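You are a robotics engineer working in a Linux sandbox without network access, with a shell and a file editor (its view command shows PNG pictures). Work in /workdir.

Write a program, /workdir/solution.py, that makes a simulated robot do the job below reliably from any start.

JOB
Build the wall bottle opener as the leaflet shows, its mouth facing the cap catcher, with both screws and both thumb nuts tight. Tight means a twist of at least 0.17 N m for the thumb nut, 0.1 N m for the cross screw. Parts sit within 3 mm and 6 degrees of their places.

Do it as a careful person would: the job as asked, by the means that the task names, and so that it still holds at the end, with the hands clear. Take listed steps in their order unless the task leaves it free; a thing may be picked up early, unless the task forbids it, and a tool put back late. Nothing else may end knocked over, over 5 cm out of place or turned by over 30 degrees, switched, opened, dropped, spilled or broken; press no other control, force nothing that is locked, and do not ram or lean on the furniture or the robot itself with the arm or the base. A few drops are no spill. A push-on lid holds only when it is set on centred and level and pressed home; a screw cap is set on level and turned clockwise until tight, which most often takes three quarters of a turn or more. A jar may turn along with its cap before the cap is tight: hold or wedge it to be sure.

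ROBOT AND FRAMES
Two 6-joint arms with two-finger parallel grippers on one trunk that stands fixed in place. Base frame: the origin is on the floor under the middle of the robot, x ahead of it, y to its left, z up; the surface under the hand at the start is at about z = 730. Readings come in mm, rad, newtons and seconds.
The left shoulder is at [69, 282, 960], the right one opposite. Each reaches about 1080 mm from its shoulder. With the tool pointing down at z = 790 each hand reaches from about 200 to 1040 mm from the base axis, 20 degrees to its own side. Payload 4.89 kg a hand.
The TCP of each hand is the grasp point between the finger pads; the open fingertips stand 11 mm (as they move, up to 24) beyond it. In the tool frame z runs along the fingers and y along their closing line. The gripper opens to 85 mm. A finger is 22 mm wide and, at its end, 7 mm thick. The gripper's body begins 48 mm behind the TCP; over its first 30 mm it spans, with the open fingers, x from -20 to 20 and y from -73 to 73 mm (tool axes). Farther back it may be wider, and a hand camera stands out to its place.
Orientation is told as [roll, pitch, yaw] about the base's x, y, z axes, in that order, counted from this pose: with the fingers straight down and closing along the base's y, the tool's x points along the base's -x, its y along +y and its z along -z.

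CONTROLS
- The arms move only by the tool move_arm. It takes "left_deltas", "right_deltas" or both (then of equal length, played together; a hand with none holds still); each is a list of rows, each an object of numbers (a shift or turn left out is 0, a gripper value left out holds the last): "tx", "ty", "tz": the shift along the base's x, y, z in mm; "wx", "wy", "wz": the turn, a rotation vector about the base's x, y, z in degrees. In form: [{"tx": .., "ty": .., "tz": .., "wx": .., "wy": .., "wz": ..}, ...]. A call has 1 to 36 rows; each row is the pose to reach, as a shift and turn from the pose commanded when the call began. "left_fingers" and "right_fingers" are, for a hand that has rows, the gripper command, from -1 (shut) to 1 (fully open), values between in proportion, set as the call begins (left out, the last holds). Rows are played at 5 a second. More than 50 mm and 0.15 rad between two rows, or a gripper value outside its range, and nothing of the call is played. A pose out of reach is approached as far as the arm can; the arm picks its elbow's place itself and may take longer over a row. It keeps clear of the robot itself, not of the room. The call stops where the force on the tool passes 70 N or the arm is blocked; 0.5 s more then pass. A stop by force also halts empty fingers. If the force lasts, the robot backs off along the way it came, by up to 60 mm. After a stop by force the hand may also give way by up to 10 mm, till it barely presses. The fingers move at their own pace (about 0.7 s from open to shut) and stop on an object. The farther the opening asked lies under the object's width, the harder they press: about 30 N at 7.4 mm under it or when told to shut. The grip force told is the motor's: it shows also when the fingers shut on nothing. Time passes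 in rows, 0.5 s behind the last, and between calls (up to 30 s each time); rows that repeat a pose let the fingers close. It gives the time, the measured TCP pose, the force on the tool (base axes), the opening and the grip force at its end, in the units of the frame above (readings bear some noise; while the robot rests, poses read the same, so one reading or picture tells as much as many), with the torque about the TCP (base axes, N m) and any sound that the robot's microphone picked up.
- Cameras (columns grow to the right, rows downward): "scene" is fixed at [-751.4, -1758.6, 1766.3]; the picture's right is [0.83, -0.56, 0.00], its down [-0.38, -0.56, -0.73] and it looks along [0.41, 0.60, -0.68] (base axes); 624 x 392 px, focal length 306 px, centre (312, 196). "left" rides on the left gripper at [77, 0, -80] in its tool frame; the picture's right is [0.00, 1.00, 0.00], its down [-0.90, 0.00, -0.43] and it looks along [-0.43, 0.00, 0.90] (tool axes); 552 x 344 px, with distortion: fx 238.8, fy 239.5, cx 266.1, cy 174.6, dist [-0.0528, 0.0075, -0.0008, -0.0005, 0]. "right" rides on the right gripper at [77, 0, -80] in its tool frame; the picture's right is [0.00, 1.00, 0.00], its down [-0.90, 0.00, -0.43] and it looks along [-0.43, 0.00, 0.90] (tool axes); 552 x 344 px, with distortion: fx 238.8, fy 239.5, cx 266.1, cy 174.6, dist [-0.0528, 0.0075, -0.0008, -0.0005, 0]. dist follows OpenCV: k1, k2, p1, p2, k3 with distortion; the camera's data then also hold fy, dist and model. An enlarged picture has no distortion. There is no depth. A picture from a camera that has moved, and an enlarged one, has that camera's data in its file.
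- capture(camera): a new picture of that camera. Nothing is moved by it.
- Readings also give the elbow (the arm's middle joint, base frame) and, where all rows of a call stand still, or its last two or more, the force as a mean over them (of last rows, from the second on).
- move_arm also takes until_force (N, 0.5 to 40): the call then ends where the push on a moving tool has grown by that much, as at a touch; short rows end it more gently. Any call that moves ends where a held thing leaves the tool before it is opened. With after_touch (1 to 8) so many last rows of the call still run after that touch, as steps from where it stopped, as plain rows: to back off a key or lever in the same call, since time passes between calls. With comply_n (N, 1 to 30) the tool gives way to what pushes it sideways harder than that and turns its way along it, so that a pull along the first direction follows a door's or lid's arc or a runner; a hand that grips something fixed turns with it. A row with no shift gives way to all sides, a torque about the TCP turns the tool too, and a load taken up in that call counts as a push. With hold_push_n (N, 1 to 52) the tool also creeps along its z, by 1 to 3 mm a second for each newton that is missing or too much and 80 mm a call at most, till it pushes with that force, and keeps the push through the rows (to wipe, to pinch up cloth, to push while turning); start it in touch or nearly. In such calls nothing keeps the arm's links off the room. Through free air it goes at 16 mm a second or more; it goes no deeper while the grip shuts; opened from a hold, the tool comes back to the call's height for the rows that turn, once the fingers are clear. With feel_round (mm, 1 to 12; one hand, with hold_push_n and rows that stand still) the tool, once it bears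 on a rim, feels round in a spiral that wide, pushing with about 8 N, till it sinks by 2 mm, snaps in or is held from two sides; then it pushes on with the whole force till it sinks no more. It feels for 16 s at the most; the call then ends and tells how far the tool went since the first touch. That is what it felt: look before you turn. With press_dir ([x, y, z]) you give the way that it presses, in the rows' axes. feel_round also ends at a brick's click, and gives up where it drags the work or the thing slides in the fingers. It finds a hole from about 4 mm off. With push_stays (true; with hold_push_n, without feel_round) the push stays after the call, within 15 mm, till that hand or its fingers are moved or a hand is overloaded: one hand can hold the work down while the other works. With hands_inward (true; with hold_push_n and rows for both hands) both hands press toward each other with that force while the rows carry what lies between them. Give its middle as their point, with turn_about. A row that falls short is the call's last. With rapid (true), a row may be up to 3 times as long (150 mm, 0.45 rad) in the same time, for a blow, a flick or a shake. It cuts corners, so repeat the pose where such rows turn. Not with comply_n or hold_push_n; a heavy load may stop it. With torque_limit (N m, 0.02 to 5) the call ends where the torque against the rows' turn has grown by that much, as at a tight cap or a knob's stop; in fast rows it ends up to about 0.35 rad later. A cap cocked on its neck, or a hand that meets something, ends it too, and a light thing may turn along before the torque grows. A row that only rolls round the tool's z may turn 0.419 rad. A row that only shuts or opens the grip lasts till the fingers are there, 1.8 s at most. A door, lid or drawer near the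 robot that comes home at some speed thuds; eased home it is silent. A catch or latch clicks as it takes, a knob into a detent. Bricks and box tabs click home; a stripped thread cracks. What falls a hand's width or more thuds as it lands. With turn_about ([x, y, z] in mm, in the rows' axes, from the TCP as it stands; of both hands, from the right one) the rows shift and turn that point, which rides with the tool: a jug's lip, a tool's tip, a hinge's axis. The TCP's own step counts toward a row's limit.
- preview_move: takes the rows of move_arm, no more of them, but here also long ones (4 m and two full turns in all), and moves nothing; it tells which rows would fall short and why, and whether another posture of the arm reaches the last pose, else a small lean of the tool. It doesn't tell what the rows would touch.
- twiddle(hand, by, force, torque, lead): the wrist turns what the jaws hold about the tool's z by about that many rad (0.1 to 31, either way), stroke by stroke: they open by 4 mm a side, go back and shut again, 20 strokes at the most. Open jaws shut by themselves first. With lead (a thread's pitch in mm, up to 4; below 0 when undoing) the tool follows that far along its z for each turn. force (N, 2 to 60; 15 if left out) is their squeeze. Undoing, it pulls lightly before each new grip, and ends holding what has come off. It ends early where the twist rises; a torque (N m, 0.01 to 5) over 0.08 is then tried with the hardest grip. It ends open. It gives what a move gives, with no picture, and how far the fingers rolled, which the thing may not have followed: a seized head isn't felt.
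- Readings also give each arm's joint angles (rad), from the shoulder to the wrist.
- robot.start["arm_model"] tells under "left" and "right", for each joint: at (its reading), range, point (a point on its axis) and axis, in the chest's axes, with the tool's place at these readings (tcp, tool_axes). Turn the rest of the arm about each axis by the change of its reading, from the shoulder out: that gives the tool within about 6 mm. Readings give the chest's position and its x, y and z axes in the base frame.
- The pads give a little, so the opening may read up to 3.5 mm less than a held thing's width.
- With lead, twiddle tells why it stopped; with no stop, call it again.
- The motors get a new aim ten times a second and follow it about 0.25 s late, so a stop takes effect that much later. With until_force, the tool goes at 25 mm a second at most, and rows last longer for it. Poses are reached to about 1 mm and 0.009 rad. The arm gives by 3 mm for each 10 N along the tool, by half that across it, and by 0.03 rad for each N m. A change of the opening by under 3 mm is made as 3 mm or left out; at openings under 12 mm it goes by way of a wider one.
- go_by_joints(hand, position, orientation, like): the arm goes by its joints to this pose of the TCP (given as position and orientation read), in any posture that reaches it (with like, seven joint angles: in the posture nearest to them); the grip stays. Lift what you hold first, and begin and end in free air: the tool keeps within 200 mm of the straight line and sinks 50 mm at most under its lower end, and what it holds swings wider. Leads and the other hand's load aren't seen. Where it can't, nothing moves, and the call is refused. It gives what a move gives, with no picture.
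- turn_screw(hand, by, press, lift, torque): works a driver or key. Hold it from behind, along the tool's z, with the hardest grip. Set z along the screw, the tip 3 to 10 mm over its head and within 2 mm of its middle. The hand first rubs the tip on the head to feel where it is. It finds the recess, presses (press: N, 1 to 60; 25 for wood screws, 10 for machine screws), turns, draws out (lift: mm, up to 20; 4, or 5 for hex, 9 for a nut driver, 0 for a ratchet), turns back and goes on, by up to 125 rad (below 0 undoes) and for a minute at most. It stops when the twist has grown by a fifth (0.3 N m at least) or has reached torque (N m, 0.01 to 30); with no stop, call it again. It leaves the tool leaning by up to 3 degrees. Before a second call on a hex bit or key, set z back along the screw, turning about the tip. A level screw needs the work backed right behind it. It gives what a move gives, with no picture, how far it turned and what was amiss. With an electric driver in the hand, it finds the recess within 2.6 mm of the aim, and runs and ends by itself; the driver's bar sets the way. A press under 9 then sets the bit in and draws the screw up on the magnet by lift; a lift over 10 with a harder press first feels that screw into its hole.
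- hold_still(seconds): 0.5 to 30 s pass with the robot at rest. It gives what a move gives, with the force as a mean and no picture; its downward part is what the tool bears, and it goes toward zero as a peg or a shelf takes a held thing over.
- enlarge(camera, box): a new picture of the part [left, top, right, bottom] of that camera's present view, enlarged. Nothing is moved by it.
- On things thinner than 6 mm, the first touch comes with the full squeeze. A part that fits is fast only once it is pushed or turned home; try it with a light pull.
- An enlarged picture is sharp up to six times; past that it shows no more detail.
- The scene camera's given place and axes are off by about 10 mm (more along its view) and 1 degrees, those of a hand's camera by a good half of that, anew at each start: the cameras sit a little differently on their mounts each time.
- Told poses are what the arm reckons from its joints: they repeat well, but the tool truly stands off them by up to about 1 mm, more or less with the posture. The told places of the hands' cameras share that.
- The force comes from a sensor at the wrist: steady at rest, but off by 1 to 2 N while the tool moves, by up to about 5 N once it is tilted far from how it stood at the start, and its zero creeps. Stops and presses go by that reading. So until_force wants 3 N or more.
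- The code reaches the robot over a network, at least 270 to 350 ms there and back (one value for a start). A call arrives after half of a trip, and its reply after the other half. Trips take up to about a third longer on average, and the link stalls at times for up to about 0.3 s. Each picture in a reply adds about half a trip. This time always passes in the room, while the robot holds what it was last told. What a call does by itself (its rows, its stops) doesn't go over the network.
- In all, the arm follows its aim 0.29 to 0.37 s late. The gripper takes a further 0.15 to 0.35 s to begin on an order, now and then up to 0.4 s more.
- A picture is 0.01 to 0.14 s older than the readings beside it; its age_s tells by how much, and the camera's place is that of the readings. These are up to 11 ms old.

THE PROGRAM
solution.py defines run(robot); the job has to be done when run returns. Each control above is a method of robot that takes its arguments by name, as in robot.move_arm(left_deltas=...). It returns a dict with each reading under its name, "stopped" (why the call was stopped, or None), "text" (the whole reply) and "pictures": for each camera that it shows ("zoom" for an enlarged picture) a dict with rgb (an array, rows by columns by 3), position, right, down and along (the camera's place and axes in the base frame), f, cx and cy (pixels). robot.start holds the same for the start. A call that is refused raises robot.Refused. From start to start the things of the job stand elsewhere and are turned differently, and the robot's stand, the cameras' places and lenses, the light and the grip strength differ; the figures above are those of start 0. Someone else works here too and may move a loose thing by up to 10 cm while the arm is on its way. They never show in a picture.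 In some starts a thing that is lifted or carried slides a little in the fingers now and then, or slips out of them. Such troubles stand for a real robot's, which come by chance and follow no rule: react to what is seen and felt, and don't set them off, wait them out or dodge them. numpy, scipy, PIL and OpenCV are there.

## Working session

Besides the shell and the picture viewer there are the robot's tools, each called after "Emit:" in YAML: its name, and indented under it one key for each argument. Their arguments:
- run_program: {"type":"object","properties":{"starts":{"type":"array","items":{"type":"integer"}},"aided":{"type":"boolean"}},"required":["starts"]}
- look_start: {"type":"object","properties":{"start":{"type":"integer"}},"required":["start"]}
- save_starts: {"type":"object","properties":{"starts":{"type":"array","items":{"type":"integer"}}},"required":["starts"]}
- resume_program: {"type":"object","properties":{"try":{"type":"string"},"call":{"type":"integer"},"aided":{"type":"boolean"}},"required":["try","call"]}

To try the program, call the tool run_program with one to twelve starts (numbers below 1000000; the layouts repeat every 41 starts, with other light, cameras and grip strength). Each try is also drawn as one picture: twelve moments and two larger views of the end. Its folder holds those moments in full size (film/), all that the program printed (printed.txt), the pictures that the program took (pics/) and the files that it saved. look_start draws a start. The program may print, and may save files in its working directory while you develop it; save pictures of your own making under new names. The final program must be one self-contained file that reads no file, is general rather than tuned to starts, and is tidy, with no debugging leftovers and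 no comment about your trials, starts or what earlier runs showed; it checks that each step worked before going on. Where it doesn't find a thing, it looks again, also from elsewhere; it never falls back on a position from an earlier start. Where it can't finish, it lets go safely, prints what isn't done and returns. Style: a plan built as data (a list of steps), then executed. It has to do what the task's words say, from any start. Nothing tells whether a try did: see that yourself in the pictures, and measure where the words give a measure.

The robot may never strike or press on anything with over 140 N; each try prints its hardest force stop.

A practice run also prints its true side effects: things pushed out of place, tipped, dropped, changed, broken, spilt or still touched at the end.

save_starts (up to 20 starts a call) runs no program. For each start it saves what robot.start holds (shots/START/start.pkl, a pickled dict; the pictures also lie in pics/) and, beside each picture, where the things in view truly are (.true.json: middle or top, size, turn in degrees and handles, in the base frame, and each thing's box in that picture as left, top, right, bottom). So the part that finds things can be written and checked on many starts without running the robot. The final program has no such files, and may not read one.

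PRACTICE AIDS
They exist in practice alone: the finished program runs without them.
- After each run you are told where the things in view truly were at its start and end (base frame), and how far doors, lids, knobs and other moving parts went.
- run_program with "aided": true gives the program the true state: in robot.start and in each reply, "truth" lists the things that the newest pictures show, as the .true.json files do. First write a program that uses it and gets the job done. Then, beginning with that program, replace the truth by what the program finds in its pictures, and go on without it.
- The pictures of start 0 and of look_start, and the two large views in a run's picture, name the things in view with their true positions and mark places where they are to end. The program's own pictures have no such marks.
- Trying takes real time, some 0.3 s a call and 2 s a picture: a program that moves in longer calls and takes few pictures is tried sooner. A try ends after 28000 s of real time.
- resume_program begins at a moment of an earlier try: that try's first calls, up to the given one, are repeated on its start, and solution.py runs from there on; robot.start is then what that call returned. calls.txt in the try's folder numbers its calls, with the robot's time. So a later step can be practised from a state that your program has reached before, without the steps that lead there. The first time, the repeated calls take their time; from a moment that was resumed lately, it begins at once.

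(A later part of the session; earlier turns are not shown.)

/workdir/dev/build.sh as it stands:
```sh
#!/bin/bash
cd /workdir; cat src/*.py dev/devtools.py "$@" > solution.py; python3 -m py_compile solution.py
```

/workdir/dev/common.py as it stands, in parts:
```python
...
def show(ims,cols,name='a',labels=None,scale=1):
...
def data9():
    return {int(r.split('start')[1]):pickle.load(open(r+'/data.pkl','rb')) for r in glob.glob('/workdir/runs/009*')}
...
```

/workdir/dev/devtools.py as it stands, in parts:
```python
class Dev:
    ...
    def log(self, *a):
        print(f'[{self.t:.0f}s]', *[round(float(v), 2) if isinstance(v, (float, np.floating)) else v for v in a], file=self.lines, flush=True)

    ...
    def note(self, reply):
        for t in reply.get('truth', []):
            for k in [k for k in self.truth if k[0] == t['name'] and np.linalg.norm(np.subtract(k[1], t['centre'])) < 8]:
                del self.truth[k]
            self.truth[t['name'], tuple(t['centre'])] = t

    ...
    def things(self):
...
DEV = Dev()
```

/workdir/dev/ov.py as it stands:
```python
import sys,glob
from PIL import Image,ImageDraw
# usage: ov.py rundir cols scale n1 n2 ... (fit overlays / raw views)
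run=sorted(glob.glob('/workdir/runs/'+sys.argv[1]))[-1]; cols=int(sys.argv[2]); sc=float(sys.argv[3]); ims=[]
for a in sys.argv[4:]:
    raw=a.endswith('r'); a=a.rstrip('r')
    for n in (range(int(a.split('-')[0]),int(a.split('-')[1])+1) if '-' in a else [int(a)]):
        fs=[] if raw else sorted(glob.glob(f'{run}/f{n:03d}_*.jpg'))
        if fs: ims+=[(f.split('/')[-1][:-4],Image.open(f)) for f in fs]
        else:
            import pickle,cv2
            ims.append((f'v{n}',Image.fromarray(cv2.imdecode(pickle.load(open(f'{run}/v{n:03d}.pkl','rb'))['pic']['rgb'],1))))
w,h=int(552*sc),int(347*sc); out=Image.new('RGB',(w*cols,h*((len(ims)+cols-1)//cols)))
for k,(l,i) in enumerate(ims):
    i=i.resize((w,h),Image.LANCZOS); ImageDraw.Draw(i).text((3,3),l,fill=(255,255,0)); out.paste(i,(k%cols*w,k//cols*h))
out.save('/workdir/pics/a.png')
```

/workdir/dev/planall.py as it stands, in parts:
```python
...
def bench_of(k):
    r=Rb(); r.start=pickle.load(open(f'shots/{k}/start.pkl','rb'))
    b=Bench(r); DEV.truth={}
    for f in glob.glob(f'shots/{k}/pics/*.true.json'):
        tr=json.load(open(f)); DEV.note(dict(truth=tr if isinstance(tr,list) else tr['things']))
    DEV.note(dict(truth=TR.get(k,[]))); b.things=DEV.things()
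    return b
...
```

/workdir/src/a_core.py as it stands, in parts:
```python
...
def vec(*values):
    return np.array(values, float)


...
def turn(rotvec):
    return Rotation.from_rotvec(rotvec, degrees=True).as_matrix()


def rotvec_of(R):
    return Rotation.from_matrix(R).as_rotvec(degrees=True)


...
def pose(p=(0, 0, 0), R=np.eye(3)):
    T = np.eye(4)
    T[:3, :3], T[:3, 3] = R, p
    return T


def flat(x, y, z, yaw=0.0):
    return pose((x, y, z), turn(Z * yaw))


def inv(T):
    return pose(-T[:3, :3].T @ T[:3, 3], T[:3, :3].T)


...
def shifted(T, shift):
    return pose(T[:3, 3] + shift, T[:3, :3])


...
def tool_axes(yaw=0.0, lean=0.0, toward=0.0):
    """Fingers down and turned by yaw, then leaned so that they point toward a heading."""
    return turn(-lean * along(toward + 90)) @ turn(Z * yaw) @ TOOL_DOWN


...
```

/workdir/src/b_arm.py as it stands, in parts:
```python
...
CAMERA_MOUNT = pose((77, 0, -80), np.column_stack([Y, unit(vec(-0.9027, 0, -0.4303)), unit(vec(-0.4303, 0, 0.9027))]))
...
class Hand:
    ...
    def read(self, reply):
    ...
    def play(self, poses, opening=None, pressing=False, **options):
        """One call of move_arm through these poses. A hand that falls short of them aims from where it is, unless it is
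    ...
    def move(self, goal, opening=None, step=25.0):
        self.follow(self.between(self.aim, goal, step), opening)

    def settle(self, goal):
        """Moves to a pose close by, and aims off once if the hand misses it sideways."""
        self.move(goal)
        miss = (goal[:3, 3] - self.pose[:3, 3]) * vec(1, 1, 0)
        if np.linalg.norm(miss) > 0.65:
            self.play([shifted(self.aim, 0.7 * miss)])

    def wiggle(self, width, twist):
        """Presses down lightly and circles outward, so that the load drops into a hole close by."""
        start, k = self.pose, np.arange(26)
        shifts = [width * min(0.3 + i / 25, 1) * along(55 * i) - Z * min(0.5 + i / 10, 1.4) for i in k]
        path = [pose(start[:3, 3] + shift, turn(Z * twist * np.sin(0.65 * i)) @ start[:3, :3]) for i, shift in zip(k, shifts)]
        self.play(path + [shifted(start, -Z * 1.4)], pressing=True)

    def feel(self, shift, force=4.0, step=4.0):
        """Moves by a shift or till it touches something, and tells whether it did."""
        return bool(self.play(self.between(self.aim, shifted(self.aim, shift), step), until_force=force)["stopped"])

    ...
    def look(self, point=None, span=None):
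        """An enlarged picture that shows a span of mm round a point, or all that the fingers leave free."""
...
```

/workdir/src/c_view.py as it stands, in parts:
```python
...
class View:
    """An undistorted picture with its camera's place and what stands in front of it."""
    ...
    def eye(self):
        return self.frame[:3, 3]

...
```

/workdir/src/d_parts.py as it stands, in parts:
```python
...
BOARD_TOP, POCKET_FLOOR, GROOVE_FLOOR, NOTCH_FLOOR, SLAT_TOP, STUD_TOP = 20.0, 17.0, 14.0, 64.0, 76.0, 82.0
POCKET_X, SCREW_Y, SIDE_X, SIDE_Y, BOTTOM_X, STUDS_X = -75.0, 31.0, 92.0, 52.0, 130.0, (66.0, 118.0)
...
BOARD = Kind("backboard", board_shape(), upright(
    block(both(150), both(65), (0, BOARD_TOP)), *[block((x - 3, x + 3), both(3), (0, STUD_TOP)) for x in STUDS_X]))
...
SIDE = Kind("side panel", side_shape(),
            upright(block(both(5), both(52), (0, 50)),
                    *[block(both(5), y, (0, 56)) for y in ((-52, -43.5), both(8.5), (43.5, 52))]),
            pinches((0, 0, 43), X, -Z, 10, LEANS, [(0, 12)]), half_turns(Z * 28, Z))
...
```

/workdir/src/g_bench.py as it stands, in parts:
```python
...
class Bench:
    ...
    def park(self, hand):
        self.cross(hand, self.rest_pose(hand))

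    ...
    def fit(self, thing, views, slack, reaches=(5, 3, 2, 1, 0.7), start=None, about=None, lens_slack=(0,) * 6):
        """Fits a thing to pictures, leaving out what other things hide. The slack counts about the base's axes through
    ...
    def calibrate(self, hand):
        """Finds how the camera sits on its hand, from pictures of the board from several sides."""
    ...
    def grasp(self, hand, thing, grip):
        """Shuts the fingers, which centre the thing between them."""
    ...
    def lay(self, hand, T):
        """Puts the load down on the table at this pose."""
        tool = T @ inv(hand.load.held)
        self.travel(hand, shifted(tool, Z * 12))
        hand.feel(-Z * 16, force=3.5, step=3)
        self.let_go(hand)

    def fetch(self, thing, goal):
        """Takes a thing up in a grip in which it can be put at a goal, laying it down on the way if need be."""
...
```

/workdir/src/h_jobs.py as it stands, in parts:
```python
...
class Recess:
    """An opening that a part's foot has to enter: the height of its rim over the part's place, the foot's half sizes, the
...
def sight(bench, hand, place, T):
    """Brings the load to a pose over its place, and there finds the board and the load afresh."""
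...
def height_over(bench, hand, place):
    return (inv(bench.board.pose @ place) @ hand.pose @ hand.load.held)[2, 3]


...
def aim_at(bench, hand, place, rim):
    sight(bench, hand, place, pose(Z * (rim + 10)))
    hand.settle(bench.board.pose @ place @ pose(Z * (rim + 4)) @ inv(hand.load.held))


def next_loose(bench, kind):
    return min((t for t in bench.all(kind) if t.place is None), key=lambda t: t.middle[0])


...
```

```bash
cd /workdir && awk '/grasp side/{f=1} f' runs/016_start1/log.txt | cut -c1-150 | head -32; python3 dev/ov.py '016_start1' 3 0.75 23-31
```

```text
[133s] grasp side panel right opening 9.9 of 10 force [-0.15  0.21  0.51]
[135s]   fit v025 side panel support 0.67 124 at [ 696.84 -214.29  790.1 ] moved [ 0.21 -0.17 -0.06] [-0.14 -0.34 -0.11]
[135s]   fit v025 side panel support 0.82 124 at [ 697.09 -214.21  789.27] moved [ 0.46 -0.08 -0.9 ] [-0.01 -0.3  -0.1 ]
[140s]   fit v026 backboard support 0.86 333 at [768.45  45.03 771.02] moved [ 1.3  -1.98  0.06] [ 0.    0.   -0.67]
[140s]   fit v027 side panel support 0.85 125 at [710.8  -44.6  789.78] moved [-0.05 -0.07  0.03] [ 0.14  0.24 -0.21]
[140s]   fit v027 side panel support 0.86 125 at [710.82 -44.57 789.77] moved [-0.02 -0.04  0.02] [ 0.15  0.25 -0.24]
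[147s] corner_first side panel [-1. -1.] height 2.58 force [-1.   2.2  9.3] None
[150s]   fit v028 backboard support 0.82 319 at [768.84  44.84 770.98] moved [ 0.39 -0.18 -0.05] [0.   0.   0.02]
[150s]   fit v029 side panel support 0.82 126 at [710.47 -46.98 789.64] moved [-0.04 -0.05 -0.02] [-1.35 -0.01 -0.4 ]
[150s]   fit v029 side panel support 0.82 127 at [710.48 -47.   789.61] moved [-0.02 -0.07 -0.05] [-1.39 -0.01 -0.42]
[156s] corner_first side panel [-1.  1.] height -1.27 force [-1.7  1.8  1.5] None
[160s]   fit v030 backboard support 0.87 322 at [768.    44.86 771.13] moved [-0.84  0.01  0.16] [ 0.   0.  -0.2]
[160s]   fit v031 side panel support 0.79 128 at [711.35 -47.51 790.15] moved [-0.01 -0.06  0.02] [-0.04  0.07 -0.01]
[160s]   fit v031 side panel support 0.79 130 at [711.35 -47.52 790.17] moved [-0.01 -0.08  0.04] [-0.04  0.07 -0.02]
[166s] corner_first side panel [-1.  1.] height 2.71 force [-2.2 -0.7  9.1] None
[169s]   fit v032 backboard support 0.86 334 at [768.09  44.96 771.09] moved [ 0.09  0.1  -0.05] [0.   0.   0.02]
[169s]   fit v033 side panel support 0.7 134 at [710.19 -45.7  789.88] moved [ 0.08  0.28 -0.04] [ 0.68 -0.12  0.26]
[169s]   fit v033 side panel support 0.83 125 at [710.13 -45.71 790.17] moved [0.02 0.27 0.25] [1.68 0.   0.48]
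[175s] corner_first side panel [-1. -1.] height 2.26 force [-0.5  2.1  9.3] None
[178s]   fit v034 backboard support 0.92 289 at [768.43  44.92 771.04] moved [ 0.34 -0.04 -0.05] [0.   0.   0.08]
[178s]   fit v035 side panel support 0.75 122 at [719.65 -46.93 790.18] moved [-0.18 -0.01  0.05] [-1.07 -0.06  0.22]
[178s]   fit v035 side panel support 0.75 123 at [719.67 -47.01 790.21] moved [-0.16 -0.09  0.08] [-1.56 -0.06  0.32]
[185s] corner_first side panel [1. 1.] height 4.53 force [ 1.9  4.8 10.9] None
[186s] SETBACK the side panel would not go in
```

View /workdir/pics/a.png

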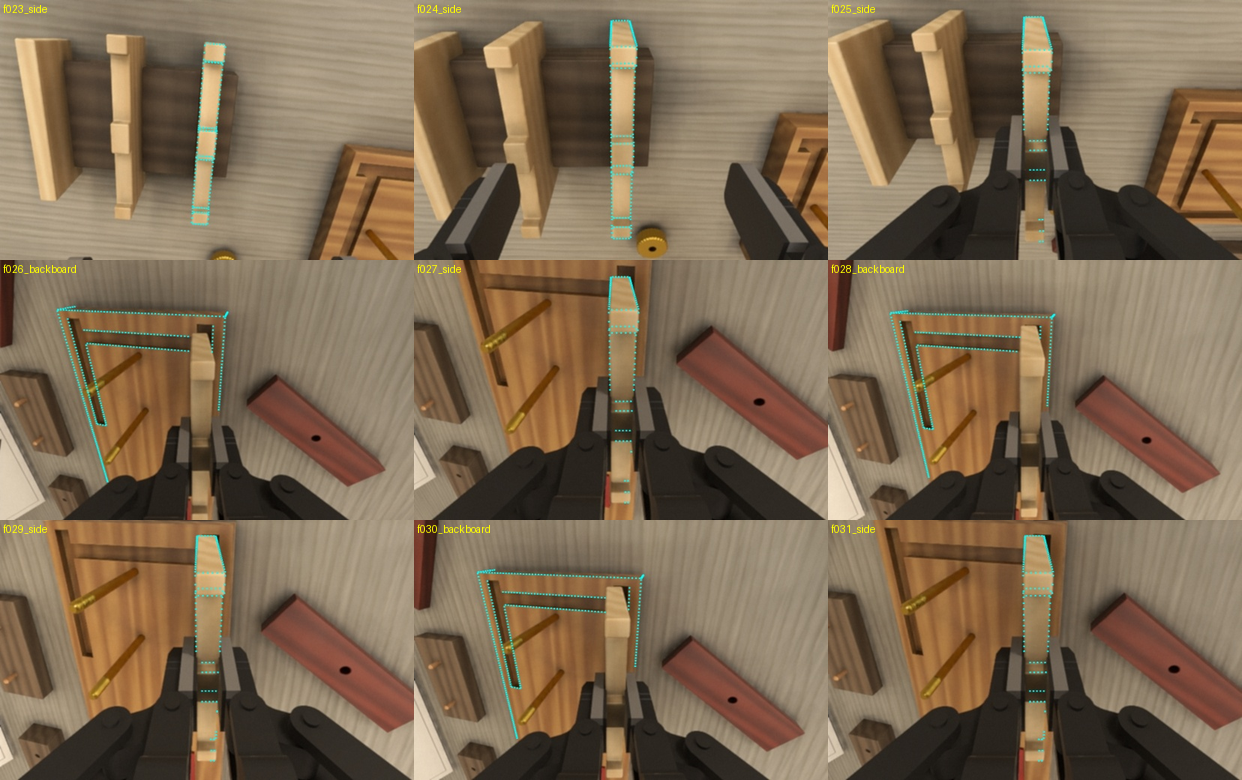

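```bash
cd /workdir && cat > dev/exp5.py <<'EOF'


def trial(bench, hand, place, recess, mode, signs):
    def tilted(share, outward, height, tilts=recess.tilts):
        corner = vec(*(signs * recess.half), 0)
        R = turn(share * vec(-signs[1] * tilts[1], signs[0] * tilts[0], 0))
        return pose(corner + vec(*(outward * signs * np.sign(tilts)), height), R) @ pose(-corner)
    def tools(*poses):
        return [bench.board.pose @ place @ T @ inv(hand.load.held) for T in poses]
    t0 = DEV.t
    out = []
    if mode == 'A':
        sight(bench, hand, place, tilted(1, -1.8, recess.rim + 9))
        dipped = recess.rim - 2
        path = [tilted(1, -1.8, dipped + h) for h in (7, 4, 2, 0.5, 0, 0)]
        path += [tilted(1, s, dipped) for s in (-1, 0, 1, 2, 2)]
        path += [tilted(1 - s, 2, dipped - s * min(recess.rim / 3, 3)) for s in np.linspace(0.125, 1, 8)]
        path += [tilted(0, 2, 0), tilted(0, 1.5, -2), tilted(0, 1, -2), tilted(0, 0, -2), tilted(0, 0, -2)]
        hand.play(tools(*path), pressing=True, until_force=25)
        out.append(height_over(bench, hand, place))
        if out[-1] > 1.5:
            hand.move(shifted(hand.pose, Z * 1.0)) if False else hand.play([shifted(hand.pose, Z * 1.0)], pressing=True)
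    elif mode == 'B':
        aim_at(bench, hand, place, recess.rim)
    elif mode == 'C':
        tl = (0, 2.0)
        sight(bench, hand, place, tilted(1, -0.6, recess.rim + 9, tl))
        hand.settle(tools(tilted(1, -0.6, recess.rim + 4, tl))[0])
        for _ in range(2):
            hand.feel(-Z * (height_over(bench, hand, place) - recess.rim + 2.5), 4, step=3)
            out.append(height_over(bench, hand, place))
            if out[-1] < recess.rim + 0.3:
                break
            hand.wiggle(1.3, 0)
        hand.play([hand.pose @ hand.load.held @ inv(tilted(1, 0, 0, tl)) @ tilted(s, 1 - s, -0.7, tl) @ inv(hand.load.held) for s in (.66, .33, 0)], pressing=True)
    for width in (1.2, 1.8, 1.2, 2.4, None):
        if out and out[-1] < 1.5:
            break
        hand.feel(-Z * (height_over(bench, hand, place) + 3.5), 5, step=3)
        out.append(height_over(bench, hand, place))
        if out[-1] > 1.5 and width:
            hand.wiggle(width, 0.8)
    DEV.log('TRIAL', hand.load.thing.kind.name, mode, signs, np.round(out, 1), 'OK' if out[-1] < 1.5 else 'FAIL', round(DEV.t - t0))
    hand.move(shifted(hand.pose, Z * (recess.rim + 9 - out[-1])), step=6)


def run(robot):
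    b = Bench(robot)
    DEV.note(robot.start)
    L, R = b.hands
    b.things = DEV.things()
    b.park(L)
    R.move(pose((760, -200, 1060), tool_axes(0, 12)), step=45); R.look()
    b.things = DEV.things()
    b.calibrate(R)
    board = b.board
    b.things = [board] + [t for t in DEV.things() if t.kind is not BOARD]
    b.other = lambda h: L
    b.hands = [R]
    try:
        place, recess = flat(SIDE_X, -SIDE_Y, GROOVE_FLOOR, 90), Recess(6, (5, 52), (15, 2.5))
        hand = b.fetch(next_loose(b, SIDE), b.board.pose @ place)
        for k in range(15):
            trial(b, hand, flat(SIDE_X, SIDE_Y * (-1) ** (k // 3), GROOVE_FLOOR, 90), recess, 'BAC'[k % 3], vec(*recess.corners[k % 4]))
    except Setback as e:
        DEV.log('SETBACK', e)
EOF
dev/build.sh dev/exp5.py
```

```text
(no output)
```

Emit:
run_program:
  starts: [1,4,6,12]
  aided: true

```text
start 1: the program ran to its end; ended at 410 s after 181 calls; force stops 0; side effects: wall side0 is still touched; picture: runs/017_start1/film.png
truly, at the start (base frame, mm): oak backboard middle [768.0, 50.0, 771.0], turned -90.0 degrees; notched catcher side middle [697.0, -213.0, 766.0], turned -88.0 degrees; notched catcher side middle [698.0, -261.0, 766.0], turned -88.0 degrees; catcher bottom middle [700.0, -309.0, 762.0], turned -88.0 degrees; front slat middle [906.0, -125.0, 736.0], turned -28.0 degrees; front slat middle [621.0, -9.0, 736.0], turned -126.0 degrees; cast opener middle [501.0, 226.0, 746.0], turned -33.0 degrees; thumb nut middle [822.0, -182.0, 737.0], turned -173.0 degrees; thumb nut middle [881.0, 293.0, 737.0], turned -109.0 degrees; cross screw middle [872.0, 174.0, 734.0], turned 178.0 degrees; cross screw middle [880.0, 243.0, 734.0], turned -79.0 degrees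; cross screwdriver middle [678.0, 352.0, 745.0], turned -39.0 degrees; panel rack middle [698.0, -261.0, 743.0], turned -88.0 degrees; opener blank middle [718.0, 558.0, 741.0], turned 0.0 degrees; backing square middle [663.0, 640.0, 736.0], turned -90.0 degrees; heel block middle [748.0, 640.0, 743.0], turned -90.0 degrees
truly, at the end (base frame, mm): oak backboard middle [770.0, 43.0, 771.0], turned -89.0 degrees; notched catcher side middle [824.0, -47.0, 787.0], turned 1.0 degrees; notched catcher side middle [698.0, -261.0, 766.0], turned -88.0 degrees; catcher bottom middle [700.0, -309.0, 762.0], turned -88.0 degrees; front slat middle [906.0, -125.0, 736.0], turned -28.0 degrees; front slat middle [621.0, -9.0, 736.0], turned -126.0 degrees; cast opener middle [501.0, 226.0, 746.0], turned -33.0 degrees; thumb nut middle [822.0, -182.0, 737.0], turned -173.0 degrees; thumb nut middle [881.0, 293.0, 737.0], turned -109.0 degrees; cross screw middle [872.0, 174.0, 734.0], turned 178.0 degrees; nut board middle [913.0, 20.0, 743.0], turned -90.0 degrees; wall opener leaflet middle [1075.0, -3.0, 863.0], turned -91.0 degrees; panel rack middle [698.0, -261.0, 743.0], turned -88.0 degrees; screw block middle [913.0, 180.0, 741.0], turned -90.0 degrees; cross screwdriver middle [678.0, 352.0, 745.0], turned -39.0 degrees; backing square middle [663.0, 640.0, 736.0], turned -90.0 degrees

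start 4: the program ran to its end; ended at 362 s after 166 calls; force stops 0; side effects: wall side1 is still touched; picture: runs/017_start4/film.png
truly, at the start (base frame, mm): oak backboard middle [768.0, 0.0, 771.0], turned -90.0 degrees; notched catcher side middle [744.0, -218.0, 766.0], turned -96.0 degrees; notched catcher side middle [739.0, -266.0, 766.0], turned -96.0 degrees; catcher bottom middle [735.0, -313.0, 762.0], turned -96.0 degrees; front slat middle [918.0, -172.0, 736.0], turned -157.0 degrees; front slat middle [929.0, -354.0, 736.0], turned 107.0 degrees; cast opener middle [591.0, 27.0, 746.0], turned -83.0 degrees; thumb nut middle [673.0, -55.0, 737.0], turned -142.0 degrees; thumb nut middle [650.0, -237.0, 737.0], turned -117.0 degrees; cross screw middle [869.0, 199.0, 734.0], turned -158.0 degrees; cross screw middle [659.0, 279.0, 734.0], turned -138.0 degrees; panel rack middle [739.0, -266.0, 743.0], turned -96.0 degrees; cross screwdriver middle [868.0, 331.0, 745.0], turned -10.0 degrees; screw block middle [913.0, 130.0, 741.0], turned -90.0 degrees; opener blank middle [718.0, 508.0, 741.0], turned 0.0 degrees
truly, at the end (base frame, mm): oak backboard middle [769.0, -9.0, 771.0], turned -90.0 degrees; notched catcher side middle [744.0, -218.0, 766.0], turned -96.0 degrees; notched catcher side middle [822.0, -101.0, 789.0], turned 0.0 degrees; catcher bottom middle [735.0, -313.0, 762.0], turned -96.0 degrees; front slat middle [918.0, -172.0, 736.0], turned -157.0 degrees; front slat middle [929.0, -354.0, 736.0], turned 107.0 degrees; cast opener middle [591.0, 27.0, 746.0], turned -83.0 degrees; thumb nut middle [673.0, -55.0, 737.0], turned -142.0 degrees; thumb nut middle [650.0, -237.0, 737.0], turned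 -117.0 degrees; cross screw middle [869.0, 199.0, 734.0], turned -158.0 degrees; cross screw middle [659.0, 279.0, 734.0], turned -138.0 degrees; nut board middle [913.0, -30.0, 743.0], turned -90.0 degrees; panel rack middle [739.0, -266.0, 743.0], turned -96.0 degrees; screw block middle [913.0, 130.0, 741.0], turned -90.0 degrees; wall opener leaflet middle [1072.0, 33.0, 863.0], turned -91.0 degrees; backing square middle [663.0, 590.0, 736.0], turned -90.0 degrees

start 6: the program ran to its end; ended at 87 s after 45 calls; force stops 0; side effects: none; picture: runs/017_start6/film.png
truly, at the start (base frame, mm): oak backboard middle [772.0, -100.0, 771.0], turned -84.0 degrees; notched catcher side middle [725.0, -333.0, 766.0], turned -63.0 degrees; notched catcher side middle [747.0, -376.0, 766.0], turned -63.0 degrees; catcher bottom middle [768.0, -419.0, 762.0], turned -63.0 degrees; front slat middle [888.0, -308.0, 736.0], turned -88.0 degrees; front slat middle [957.0, -404.0, 736.0], turned 30.0 degrees; cast opener middle [599.0, -4.0, 746.0], turned 95.0 degrees; thumb nut middle [897.0, -270.0, 737.0], turned -2.0 degrees; thumb nut middle [611.0, -207.0, 737.0], turned -176.0 degrees; cross screw middle [663.0, -90.0, 734.0], turned 167.0 degrees; cross screw middle [866.0, 83.0, 734.0], turned -180.0 degrees; cross screwdriver middle [677.0, 204.0, 745.0], turned -36.0 degrees; panel rack middle [747.0, -376.0, 743.0], turned -63.0 degrees; opener blank middle [718.0, 408.0, 741.0], turned 0.0 degrees; screw block middle [913.0, 30.0, 741.0], turned -90.0 degrees
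truly, at the end (base frame, mm): oak backboard middle [772.0, -102.0, 771.0], turned -84.0 degrees; notched catcher side middle [637.0, -79.0, 737.0], turned -83.0 degrees; notched catcher side middle [747.0, -376.0, 766.0], turned -63.0 degrees; catcher bottom middle [768.0, -419.0, 762.0], turned -63.0 degrees; front slat middle [888.0, -308.0, 736.0], turned -88.0 degrees; front slat middle [957.0, -404.0, 736.0], turned 30.0 degrees; cast opener middle [599.0, -4.0, 746.0], turned 95.0 degrees; thumb nut middle [897.0, -270.0, 737.0], turned -2.0 degrees; thumb nut middle [611.0, -207.0, 737.0], turned -176.0 degrees; cross screw middle [671.0, -74.0, 734.0], turned 175.0 degrees; cross screw middle [866.0, 83.0, 734.0], turned -180.0 degrees; panel rack middle [747.0, -376.0, 743.0], turned -63.0 degrees; nut board middle [913.0, -130.0, 743.0], turned -90.0 degrees; screw block middle [913.0, 30.0, 741.0], turned -90.0 degrees; backing square middle [663.0, 490.0, 736.0], turned -90.0 degrees; wall opener leaflet middle [1072.0, -114.0, 863.0], turned -88.0 degrees

start 12: the program ran to its end; ended at 307 s after 150 calls; force stops 0; side effects: wall side1 is still touched; picture: runs/017_start12/film.png
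truly, at the start (base frame, mm): oak backboard middle [612.0, 10.0, 771.0], turned -6.0 degrees; notched catcher side middle [703.0, -216.0, 766.0], turned -93.0 degrees; notched catcher side middle [700.0, -264.0, 766.0], turned -93.0 degrees; catcher bottom middle [697.0, -312.0, 762.0], turned -93.0 degrees; front slat middle [838.0, -210.0, 736.0], turned 134.0 degrees; front slat middle [589.0, -157.0, 736.0], turned 175.0 degrees; cast opener middle [708.0, 153.0, 746.0], turned -83.0 degrees; thumb nut middle [860.0, -341.0, 737.0], turned -47.0 degrees; thumb nut middle [830.0, -233.0, 749.0], turned -128.0 degrees; cross screw middle [756.0, -149.0, 734.0], turned -14.0 degrees; cross screw middle [573.0, 196.0, 734.0], turned -73.0 degrees; panel rack middle [700.0, -264.0, 743.0], turned -93.0 degrees; cross screwdriver middle [827.0, 273.0, 745.0], turned 3.0 degrees; nut board middle [863.0, -30.0, 743.0], turned -90.0 degrees; screw block middle [863.0, 130.0, 741.0], turned -90.0 degrees
truly, at the end (base frame, mm): oak backboard middle [609.0, 11.0, 771.0], turned -5.0 degrees; notched catcher side middle [703.0, -216.0, 766.0], turned -93.0 degrees; notched catcher side middle [704.0, 54.0, 790.0], turned -95.0 degrees; catcher bottom middle [697.0, -312.0, 762.0], turned -93.0 degrees; front slat middle [838.0, -210.0, 736.0], turned 134.0 degrees; front slat middle [589.0, -157.0, 736.0], turned 175.0 degrees; cast opener middle [708.0, 153.0, 746.0], turned -83.0 degrees; thumb nut middle [860.0, -341.0, 737.0], turned -47.0 degrees; thumb nut middle [830.0, -233.0, 749.0], turned -128.0 degrees; cross screw middle [756.0, -149.0, 734.0], turned -14.0 degrees; cross screw middle [573.0, 196.0, 734.0], turned -73.0 degrees; screw block middle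 [863.0, 130.0, 741.0], turned -90.0 degrees; nut board middle [863.0, -30.0, 743.0], turned -90.0 degrees; cross screwdriver middle [827.0, 273.0, 745.0], turned 3.0 degrees; panel rack middle [700.0, -264.0, 743.0], turned -93.0 degrees; wall opener leaflet middle [1020.0, -60.0, 863.0], turned -94.0 degrees
```

```bash
cd /workdir; for s in 1 4 6 12; do echo "== $s"; grep "TRIAL\|SETB\|lens\|call" runs/017_start$s/log.txt | sort -k5,5 -s | cut -c1-130; done
```

```text
== 1
[22s] lens right [-4.69 -2.94  1.33] [-0.04  0.45 -0.01] [ 0.    0.   -0.13]
[103s] TRIAL side panel A [ 1. -1.] [4.1 4.3 4.1 3.4 3.2 2.9] FAIL 42
[163s] TRIAL side panel A [1. 1.] [-0.5] OK 8
[275s] TRIAL side panel A [-1. -1.] [2.2 2.1 1.9 1.7 1.6 1.3] OK 42
[320s] TRIAL side panel A [-1.  1.] [-0.6] OK 8
[376s] TRIAL side panel A [ 1. -1.] [ 5.4  5.2  5.3 -0.6] OK 27
[60s] TRIAL side panel B [1. 1.] [0.4] OK 11
[153s] TRIAL side panel B [-1. -1.] [4.5 3.7 2.2 2.1 2. ] FAIL 39
[231s] TRIAL side panel B [-1.  1.] [ 4.6 -0.8] OK 17
[310s] TRIAL side panel B [ 1. -1.] [ 5.3  5.4 -0.5] OK 24
[347s] TRIAL side panel B [1. 1.] [ 4.7 -0.5] OK 16
[113s] TRIAL side panel C [-1.  1.] [ 3.9 -1. ] OK 8
[212s] TRIAL side panel C [ 1. -1.] [6.4 6.1 4.2 3.8 2.7 2.5 2.5] FAIL 48
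[285s] TRIAL side panel C [1. 1.] [3.1 1.4] OK 9
[330s] TRIAL side panel C [-1. -1.] [3.2 0.1] OK 8
[408s] TRIAL side panel C [-1.  1.] [6.3 3.6 2.8 2.5 1. ] OK 31
== 4
[23s] lens right [5.33 0.89 1.3 ] [-0.42 -0.18 -0.05] [0.   0.   0.22]
[70s] TRIAL side panel A [ 1. -1.] [-0.1] OK 8
[138s] TRIAL side panel A [1. 1.] [-0.5] OK 8
[232s] TRIAL side panel A [-1. -1.] [-1.1] OK 8
[296s] TRIAL side panel A [-1.  1.] [2.1 2.2 2.2 2.  2.2 2.2] FAIL 42
[334s] TRIAL side panel A [ 1. -1.] [-0.7] OK 8
[60s] TRIAL side panel B [1. 1.] [-0.2] OK 10
[128s] TRIAL side panel B [-1. -1.] [4.7 0.1] OK 16
[222s] TRIAL side panel B [-1.  1.] [4.6 3.7 3.1 2.2 1.9] FAIL 40
[252s] TRIAL side panel B [ 1. -1.] [0.1] OK 8
[324s] TRIAL side panel B [1. 1.] [0.1] OK 8
[110s] TRIAL side panel C [-1.  1.] [3.2 2.5 2.  2.  1.8 1.5] FAIL 39
[180s] TRIAL side panel C [ 1. -1.] [5.4 3.3 3.1 2.4 2.  1.8] FAIL 41
[242s] TRIAL side panel C [1. 1.] [ 4.3 -0.2] OK 9
[314s] TRIAL side panel C [-1. -1.] [3.2 2.8 1. ] OK 17
[360s] TRIAL side panel C [-1.  1.] [ 4.   4.5  3.9 -1.8] OK 25
== 6
[22s] lens right [-0.69 -0.24 -5.48] [-0.24 -0.46  0.03] [ 0.    0.   -0.38]
[71s] TRIAL side panel A [ 1. -1.] [-1.5] OK 9
[60s] TRIAL side panel B [1. 1.] [-0.9] OK 10
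[81s] TRIAL side panel C [-1.  1.] [3.6 1.1] OK 9
[87s] SETBACK the right hand fell short by 48 mm (stopped in row 12 (right hand): the held thing left the tool; the commanded pose
[87s]   call right {} stopped in row 12 (right hand): the held thing left the tool; the commanded pose is now the measured one Non
== 12
[22s] lens right [ 2.99  2.67 -2.33] [-0.01 -0.53 -0.28] [0.   0.   0.74]
[78s] TRIAL side panel A [ 1. -1.] [-0.9] OK 9
[146s] TRIAL side panel A [1. 1.] [ 4.3  4.4  4.2 -1.9] OK 28
[211s] TRIAL side panel A [-1. -1.] [4.2 1.1] OK 12
[262s] TRIAL side panel A [-1.  1.] [3.2 3.3 2.5 0.7] OK 28
[295s] TRIAL side panel A [ 1. -1.] [-0.7] OK 9
[67s] TRIAL side panel B [1. 1.] [2.9 1.4] OK 18
[116s] TRIAL side panel B [-1. -1.] [2.  1.6 1.5] OK 26
[198s] TRIAL side panel B [-1.  1.] [2.5 1. ] OK 17
[233s] TRIAL side panel B [ 1. -1.] [1.2] OK 9
[284s] TRIAL side panel B [1. 1.] [0.1] OK 10
[89s] TRIAL side panel C [-1.  1.] [5.5 1.4] OK 9
[180s] TRIAL side panel C [ 1. -1.] [3.6 1.7 1.6 1.6 1.5] OK 32
[223s] TRIAL side panel C [1. 1.] [4.1 1.1] OK 10
[272s] TRIAL side panel C [-1. -1.] [3.1 0.4] OK 9
[305s] TRIAL side panel C [-1.  1.] [ 3.5 -0.1] OK 9
```

```bash
cd /workdir && python3 dev/ov.py '016_start7' 4 0.56 40 41 42 43 44 45 46 47 50 53 54 57 60 62 63 64
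```

```text
(no output)
```

View /workdir/pics/a.png

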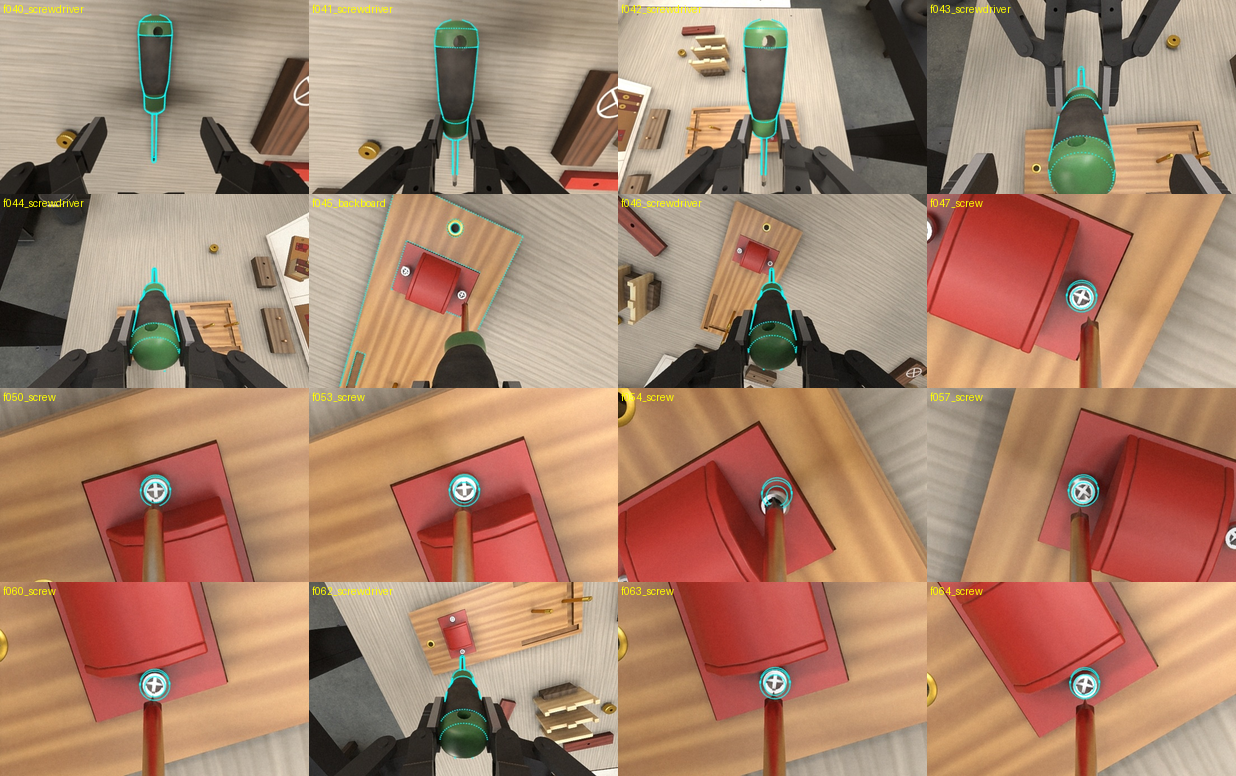

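```bash
cd /workdir
python3 - <<'EOF'
exec(open('/workdir/dev/common.py').read())
D=data9()
ims=[];labs=[]
for k in (2,9,14,17,18,20,26,28,33,34,37,38):
    sh=[s for s in D[k]['shots'] if s['tag']=='survey']
    for i in (1,6):
        ims.append(sh[i]['pic']['rgb']); labs.append(f"{k} {sh[i]['side']}")
show(ims,4,'a',labs,0.68)
EOF
```

```text
(no output)
```

View /workdir/pics/a.png

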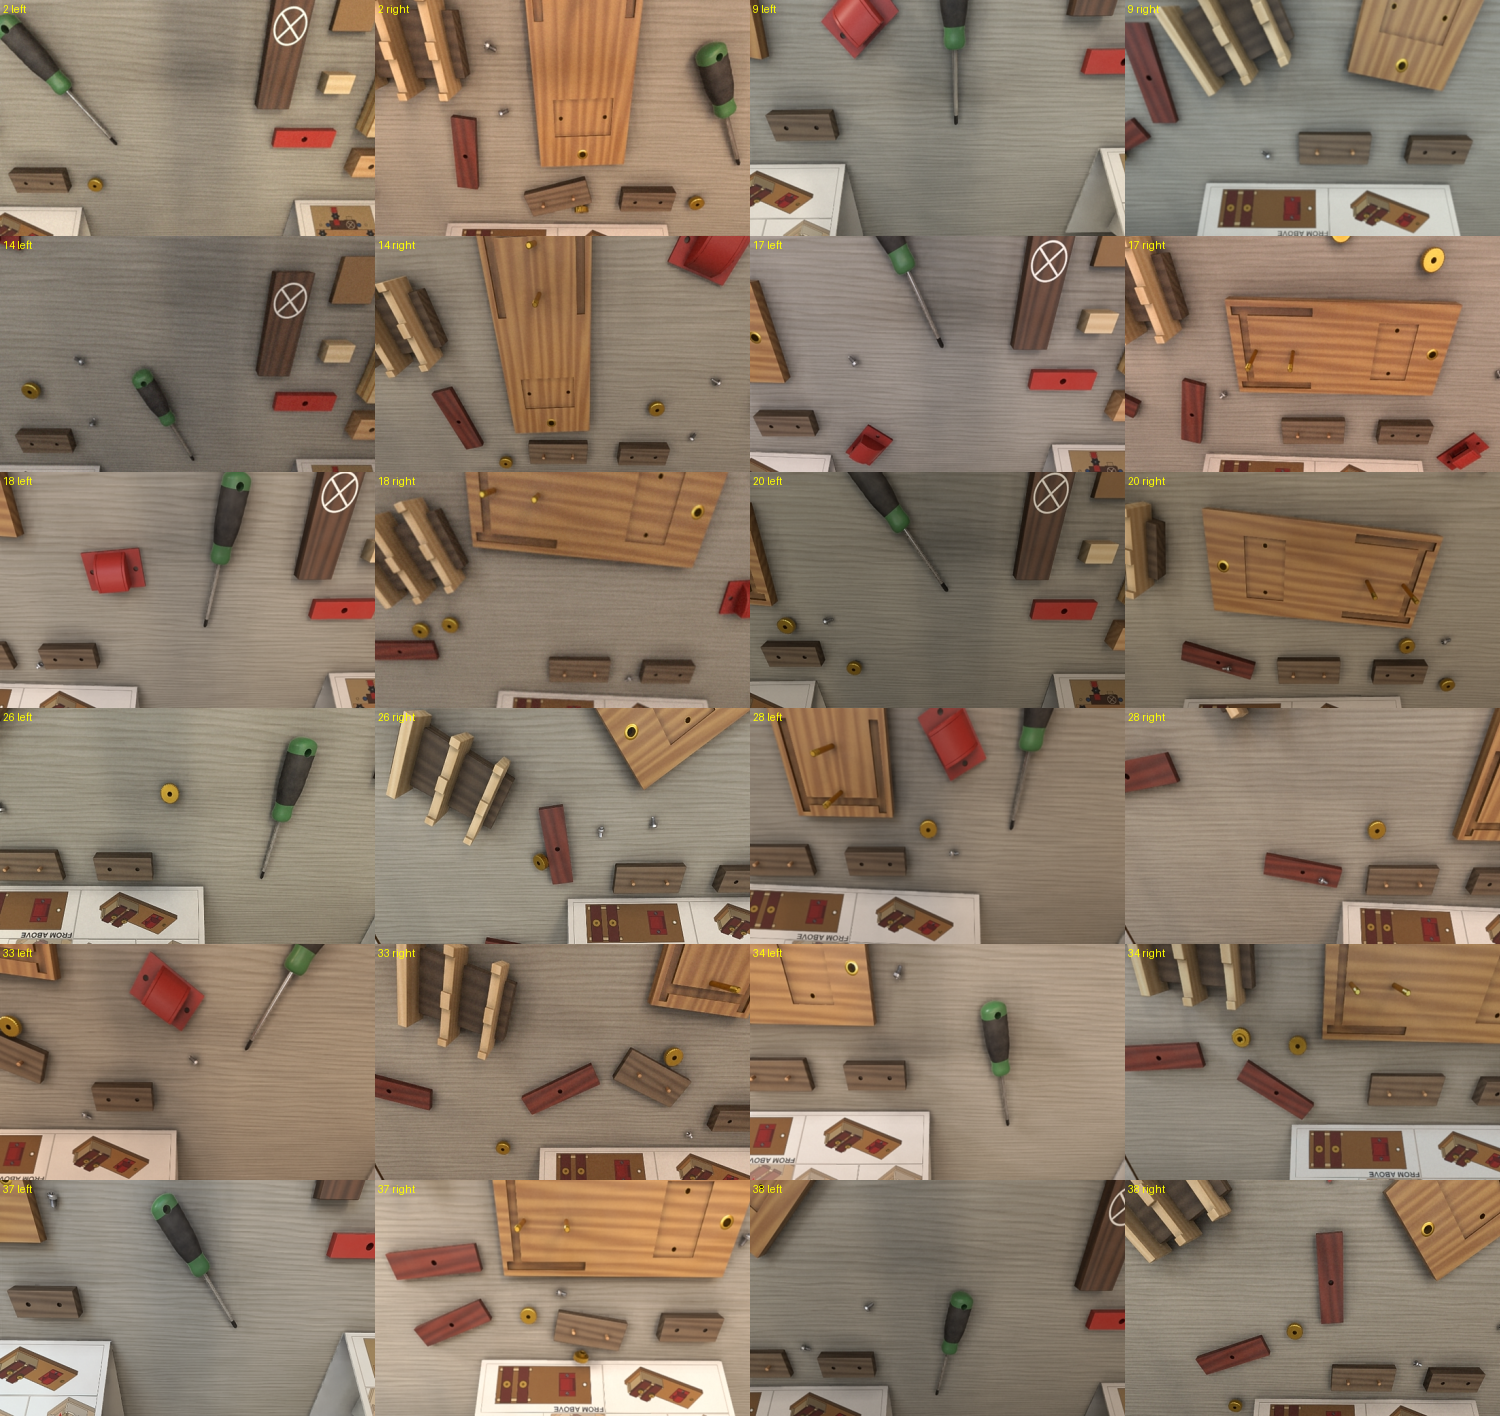

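```bash
cd /workdir && cat > dev/prep9.py <<'EOF'
# calibrates the 009 data and stores survey views + truth-seeded things
exec(open('/workdir/dev/planall.py').read().split("if __name__")[0])
DEV.keep=False
out={}
for k,d in sorted(data9().items()):
    b=bench_of(k); res={}
    for h in b.hands:
        sh=[s for s in d['shots'] if s['side']==h.side]
        cal=[View(s['pic'],s['pose'][:3,3],np.eye(4),s['opening']) for s in sh if s['tag']=='cal']
        t0=time.time()
        r=fit(cal,BOARD.shape,b.board.pose,(5,5,1.5,0,0,5),(10,8,6,4,3,2,2,1.5,1,.7,.7),None,(6,6,6,.7,.7,.7))
        le=inv(cal[0].tool@CAMERA_MOUNT)@cal[0].frame
        print(k,h.side,round(r.support,2),le[:3,3],rotvec_of(le[:3,:3]),r.pose[:3,3]-b.board.pose[:3,3],round(time.time()-t0,1))
        res[h.side]=le
    out[k]=res
pickle.dump(out,open('dev/lens9.pkl','wb'))
EOF
python3 dev/prep9.py
```

```text
2 left 0.97 [  0.71   3.43 -12.94] [-0.33  0.47  0.32] [-0.37  0.41 -0.77] 0.2
2 right 0.98 [-0.91  2.03  6.07] [0.55 0.17 0.04] [-0.47 -0.38  0.21] 0.2
9 left 0.98 [-4.54  1.43 -1.34] [-0.57  0.16  0.38] [ 0.16 -0.16 -0.07] 0.2
9 right 0.97 [ 2.81 -1.87 -0.41] [0.56 0.29 0.19] [-0.06 -0.28 -0.06] 0.2
14 left 0.96 [2.27 1.86 8.94] [-0.13 -0.22 -0.1 ] [ 0.24 -0.7   0.52] 0.2
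14 right 0.99 [ 3.25  1.31 -3.08] [-0.05 -0.23 -0.14] [-0.47  0.67 -0.24] 0.2
17 left 0.98 [ 3.55 -3.64  7.15] [ 0.55  0.   -0.02] [-0.34  0.41  0.48] 0.2
17 right 0.75 [-5.4  -2.9   2.17] [-0.49 -0.06  0.05] [-2.6   4.81  0.2 ] 0.2
18 left 0.99 [ 1.   -0.3  -0.62] [ 0.02 -0.01  0.01] [-0.44 -0.44 -0.01] 0.2
18 right 0.96 [  5.14  -1.27 -12.81] [ 0.18  0.31 -0.02] [-0.24 -0.03 -0.64] 0.2
20 left 0.97 [-3.9   4.49 -1.36] [ 0.3  -0.14  0.1 ] [-0.07 -0.37 -0.11] 0.2
20 right 0.98 [-2.46  0.44 -0.14] [ 0.38 -0.04  0.07] [ 0.3   0.19 -0.01] 0.2
26 left 0.98 [-0.08  5.69 -6.05] [ 0.9   0.02 -0.09] [ 0.94 -0.42 -0.5 ] 0.2
26 right 0.98 [-1.82  1.77  9.99] [0.03 0.27 0.19] [ 0.82 -0.34  0.26] 0.2
28 left 0.98 [-0.73  3.89  5.9 ] [-0.21 -0.67 -0.15] [-0.3  -0.3   0.37] 0.2
28 right 0.98 [-1.37  1.63  7.62] [ 0.29 -0.5  -0.12] [-0.04  0.13  0.42] 0.2
33 left 0.99 [3.25 6.14 7.77] [ 0.03 -0.48 -0.37] [0.49 0.4  0.26] 0.2
33 right 0.99 [-1.25  1.79 -2.41] [0.21 0.14 0.21] [ 0.11  0.28 -0.33] 0.2
34 left 0.93 [ -4.13  -1.19 -12.58] [ 0.01 -0.13 -0.08] [ 0.34 -0.24 -0.58] 0.2
34 right 0.98 [-0.95  0.42 -2.09] [ 0.28 -0.3  -0.39] [-0.34  0.69 -0.04] 0.2
37 left 1.0 [0.6  1.82 3.53] [-0.48  0.49  0.23] [-0.15 -0.07  0.02] 0.2
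37 right 0.96 [-0.9  -0.08 -6.65] [-0.04  0.2   0.02] [-0.05  0.07 -0.39] 0.2
38 left 0.98 [ 0.65  0.72 -4.64] [0.15 0.37 0.19] [ 1.25 -0.   -0.23] 0.2
38 right 0.97 [2.27 0.32 1.94] [ 0.3  -0.15 -0.19] [0.3  0.21 0.14] 0.2
```

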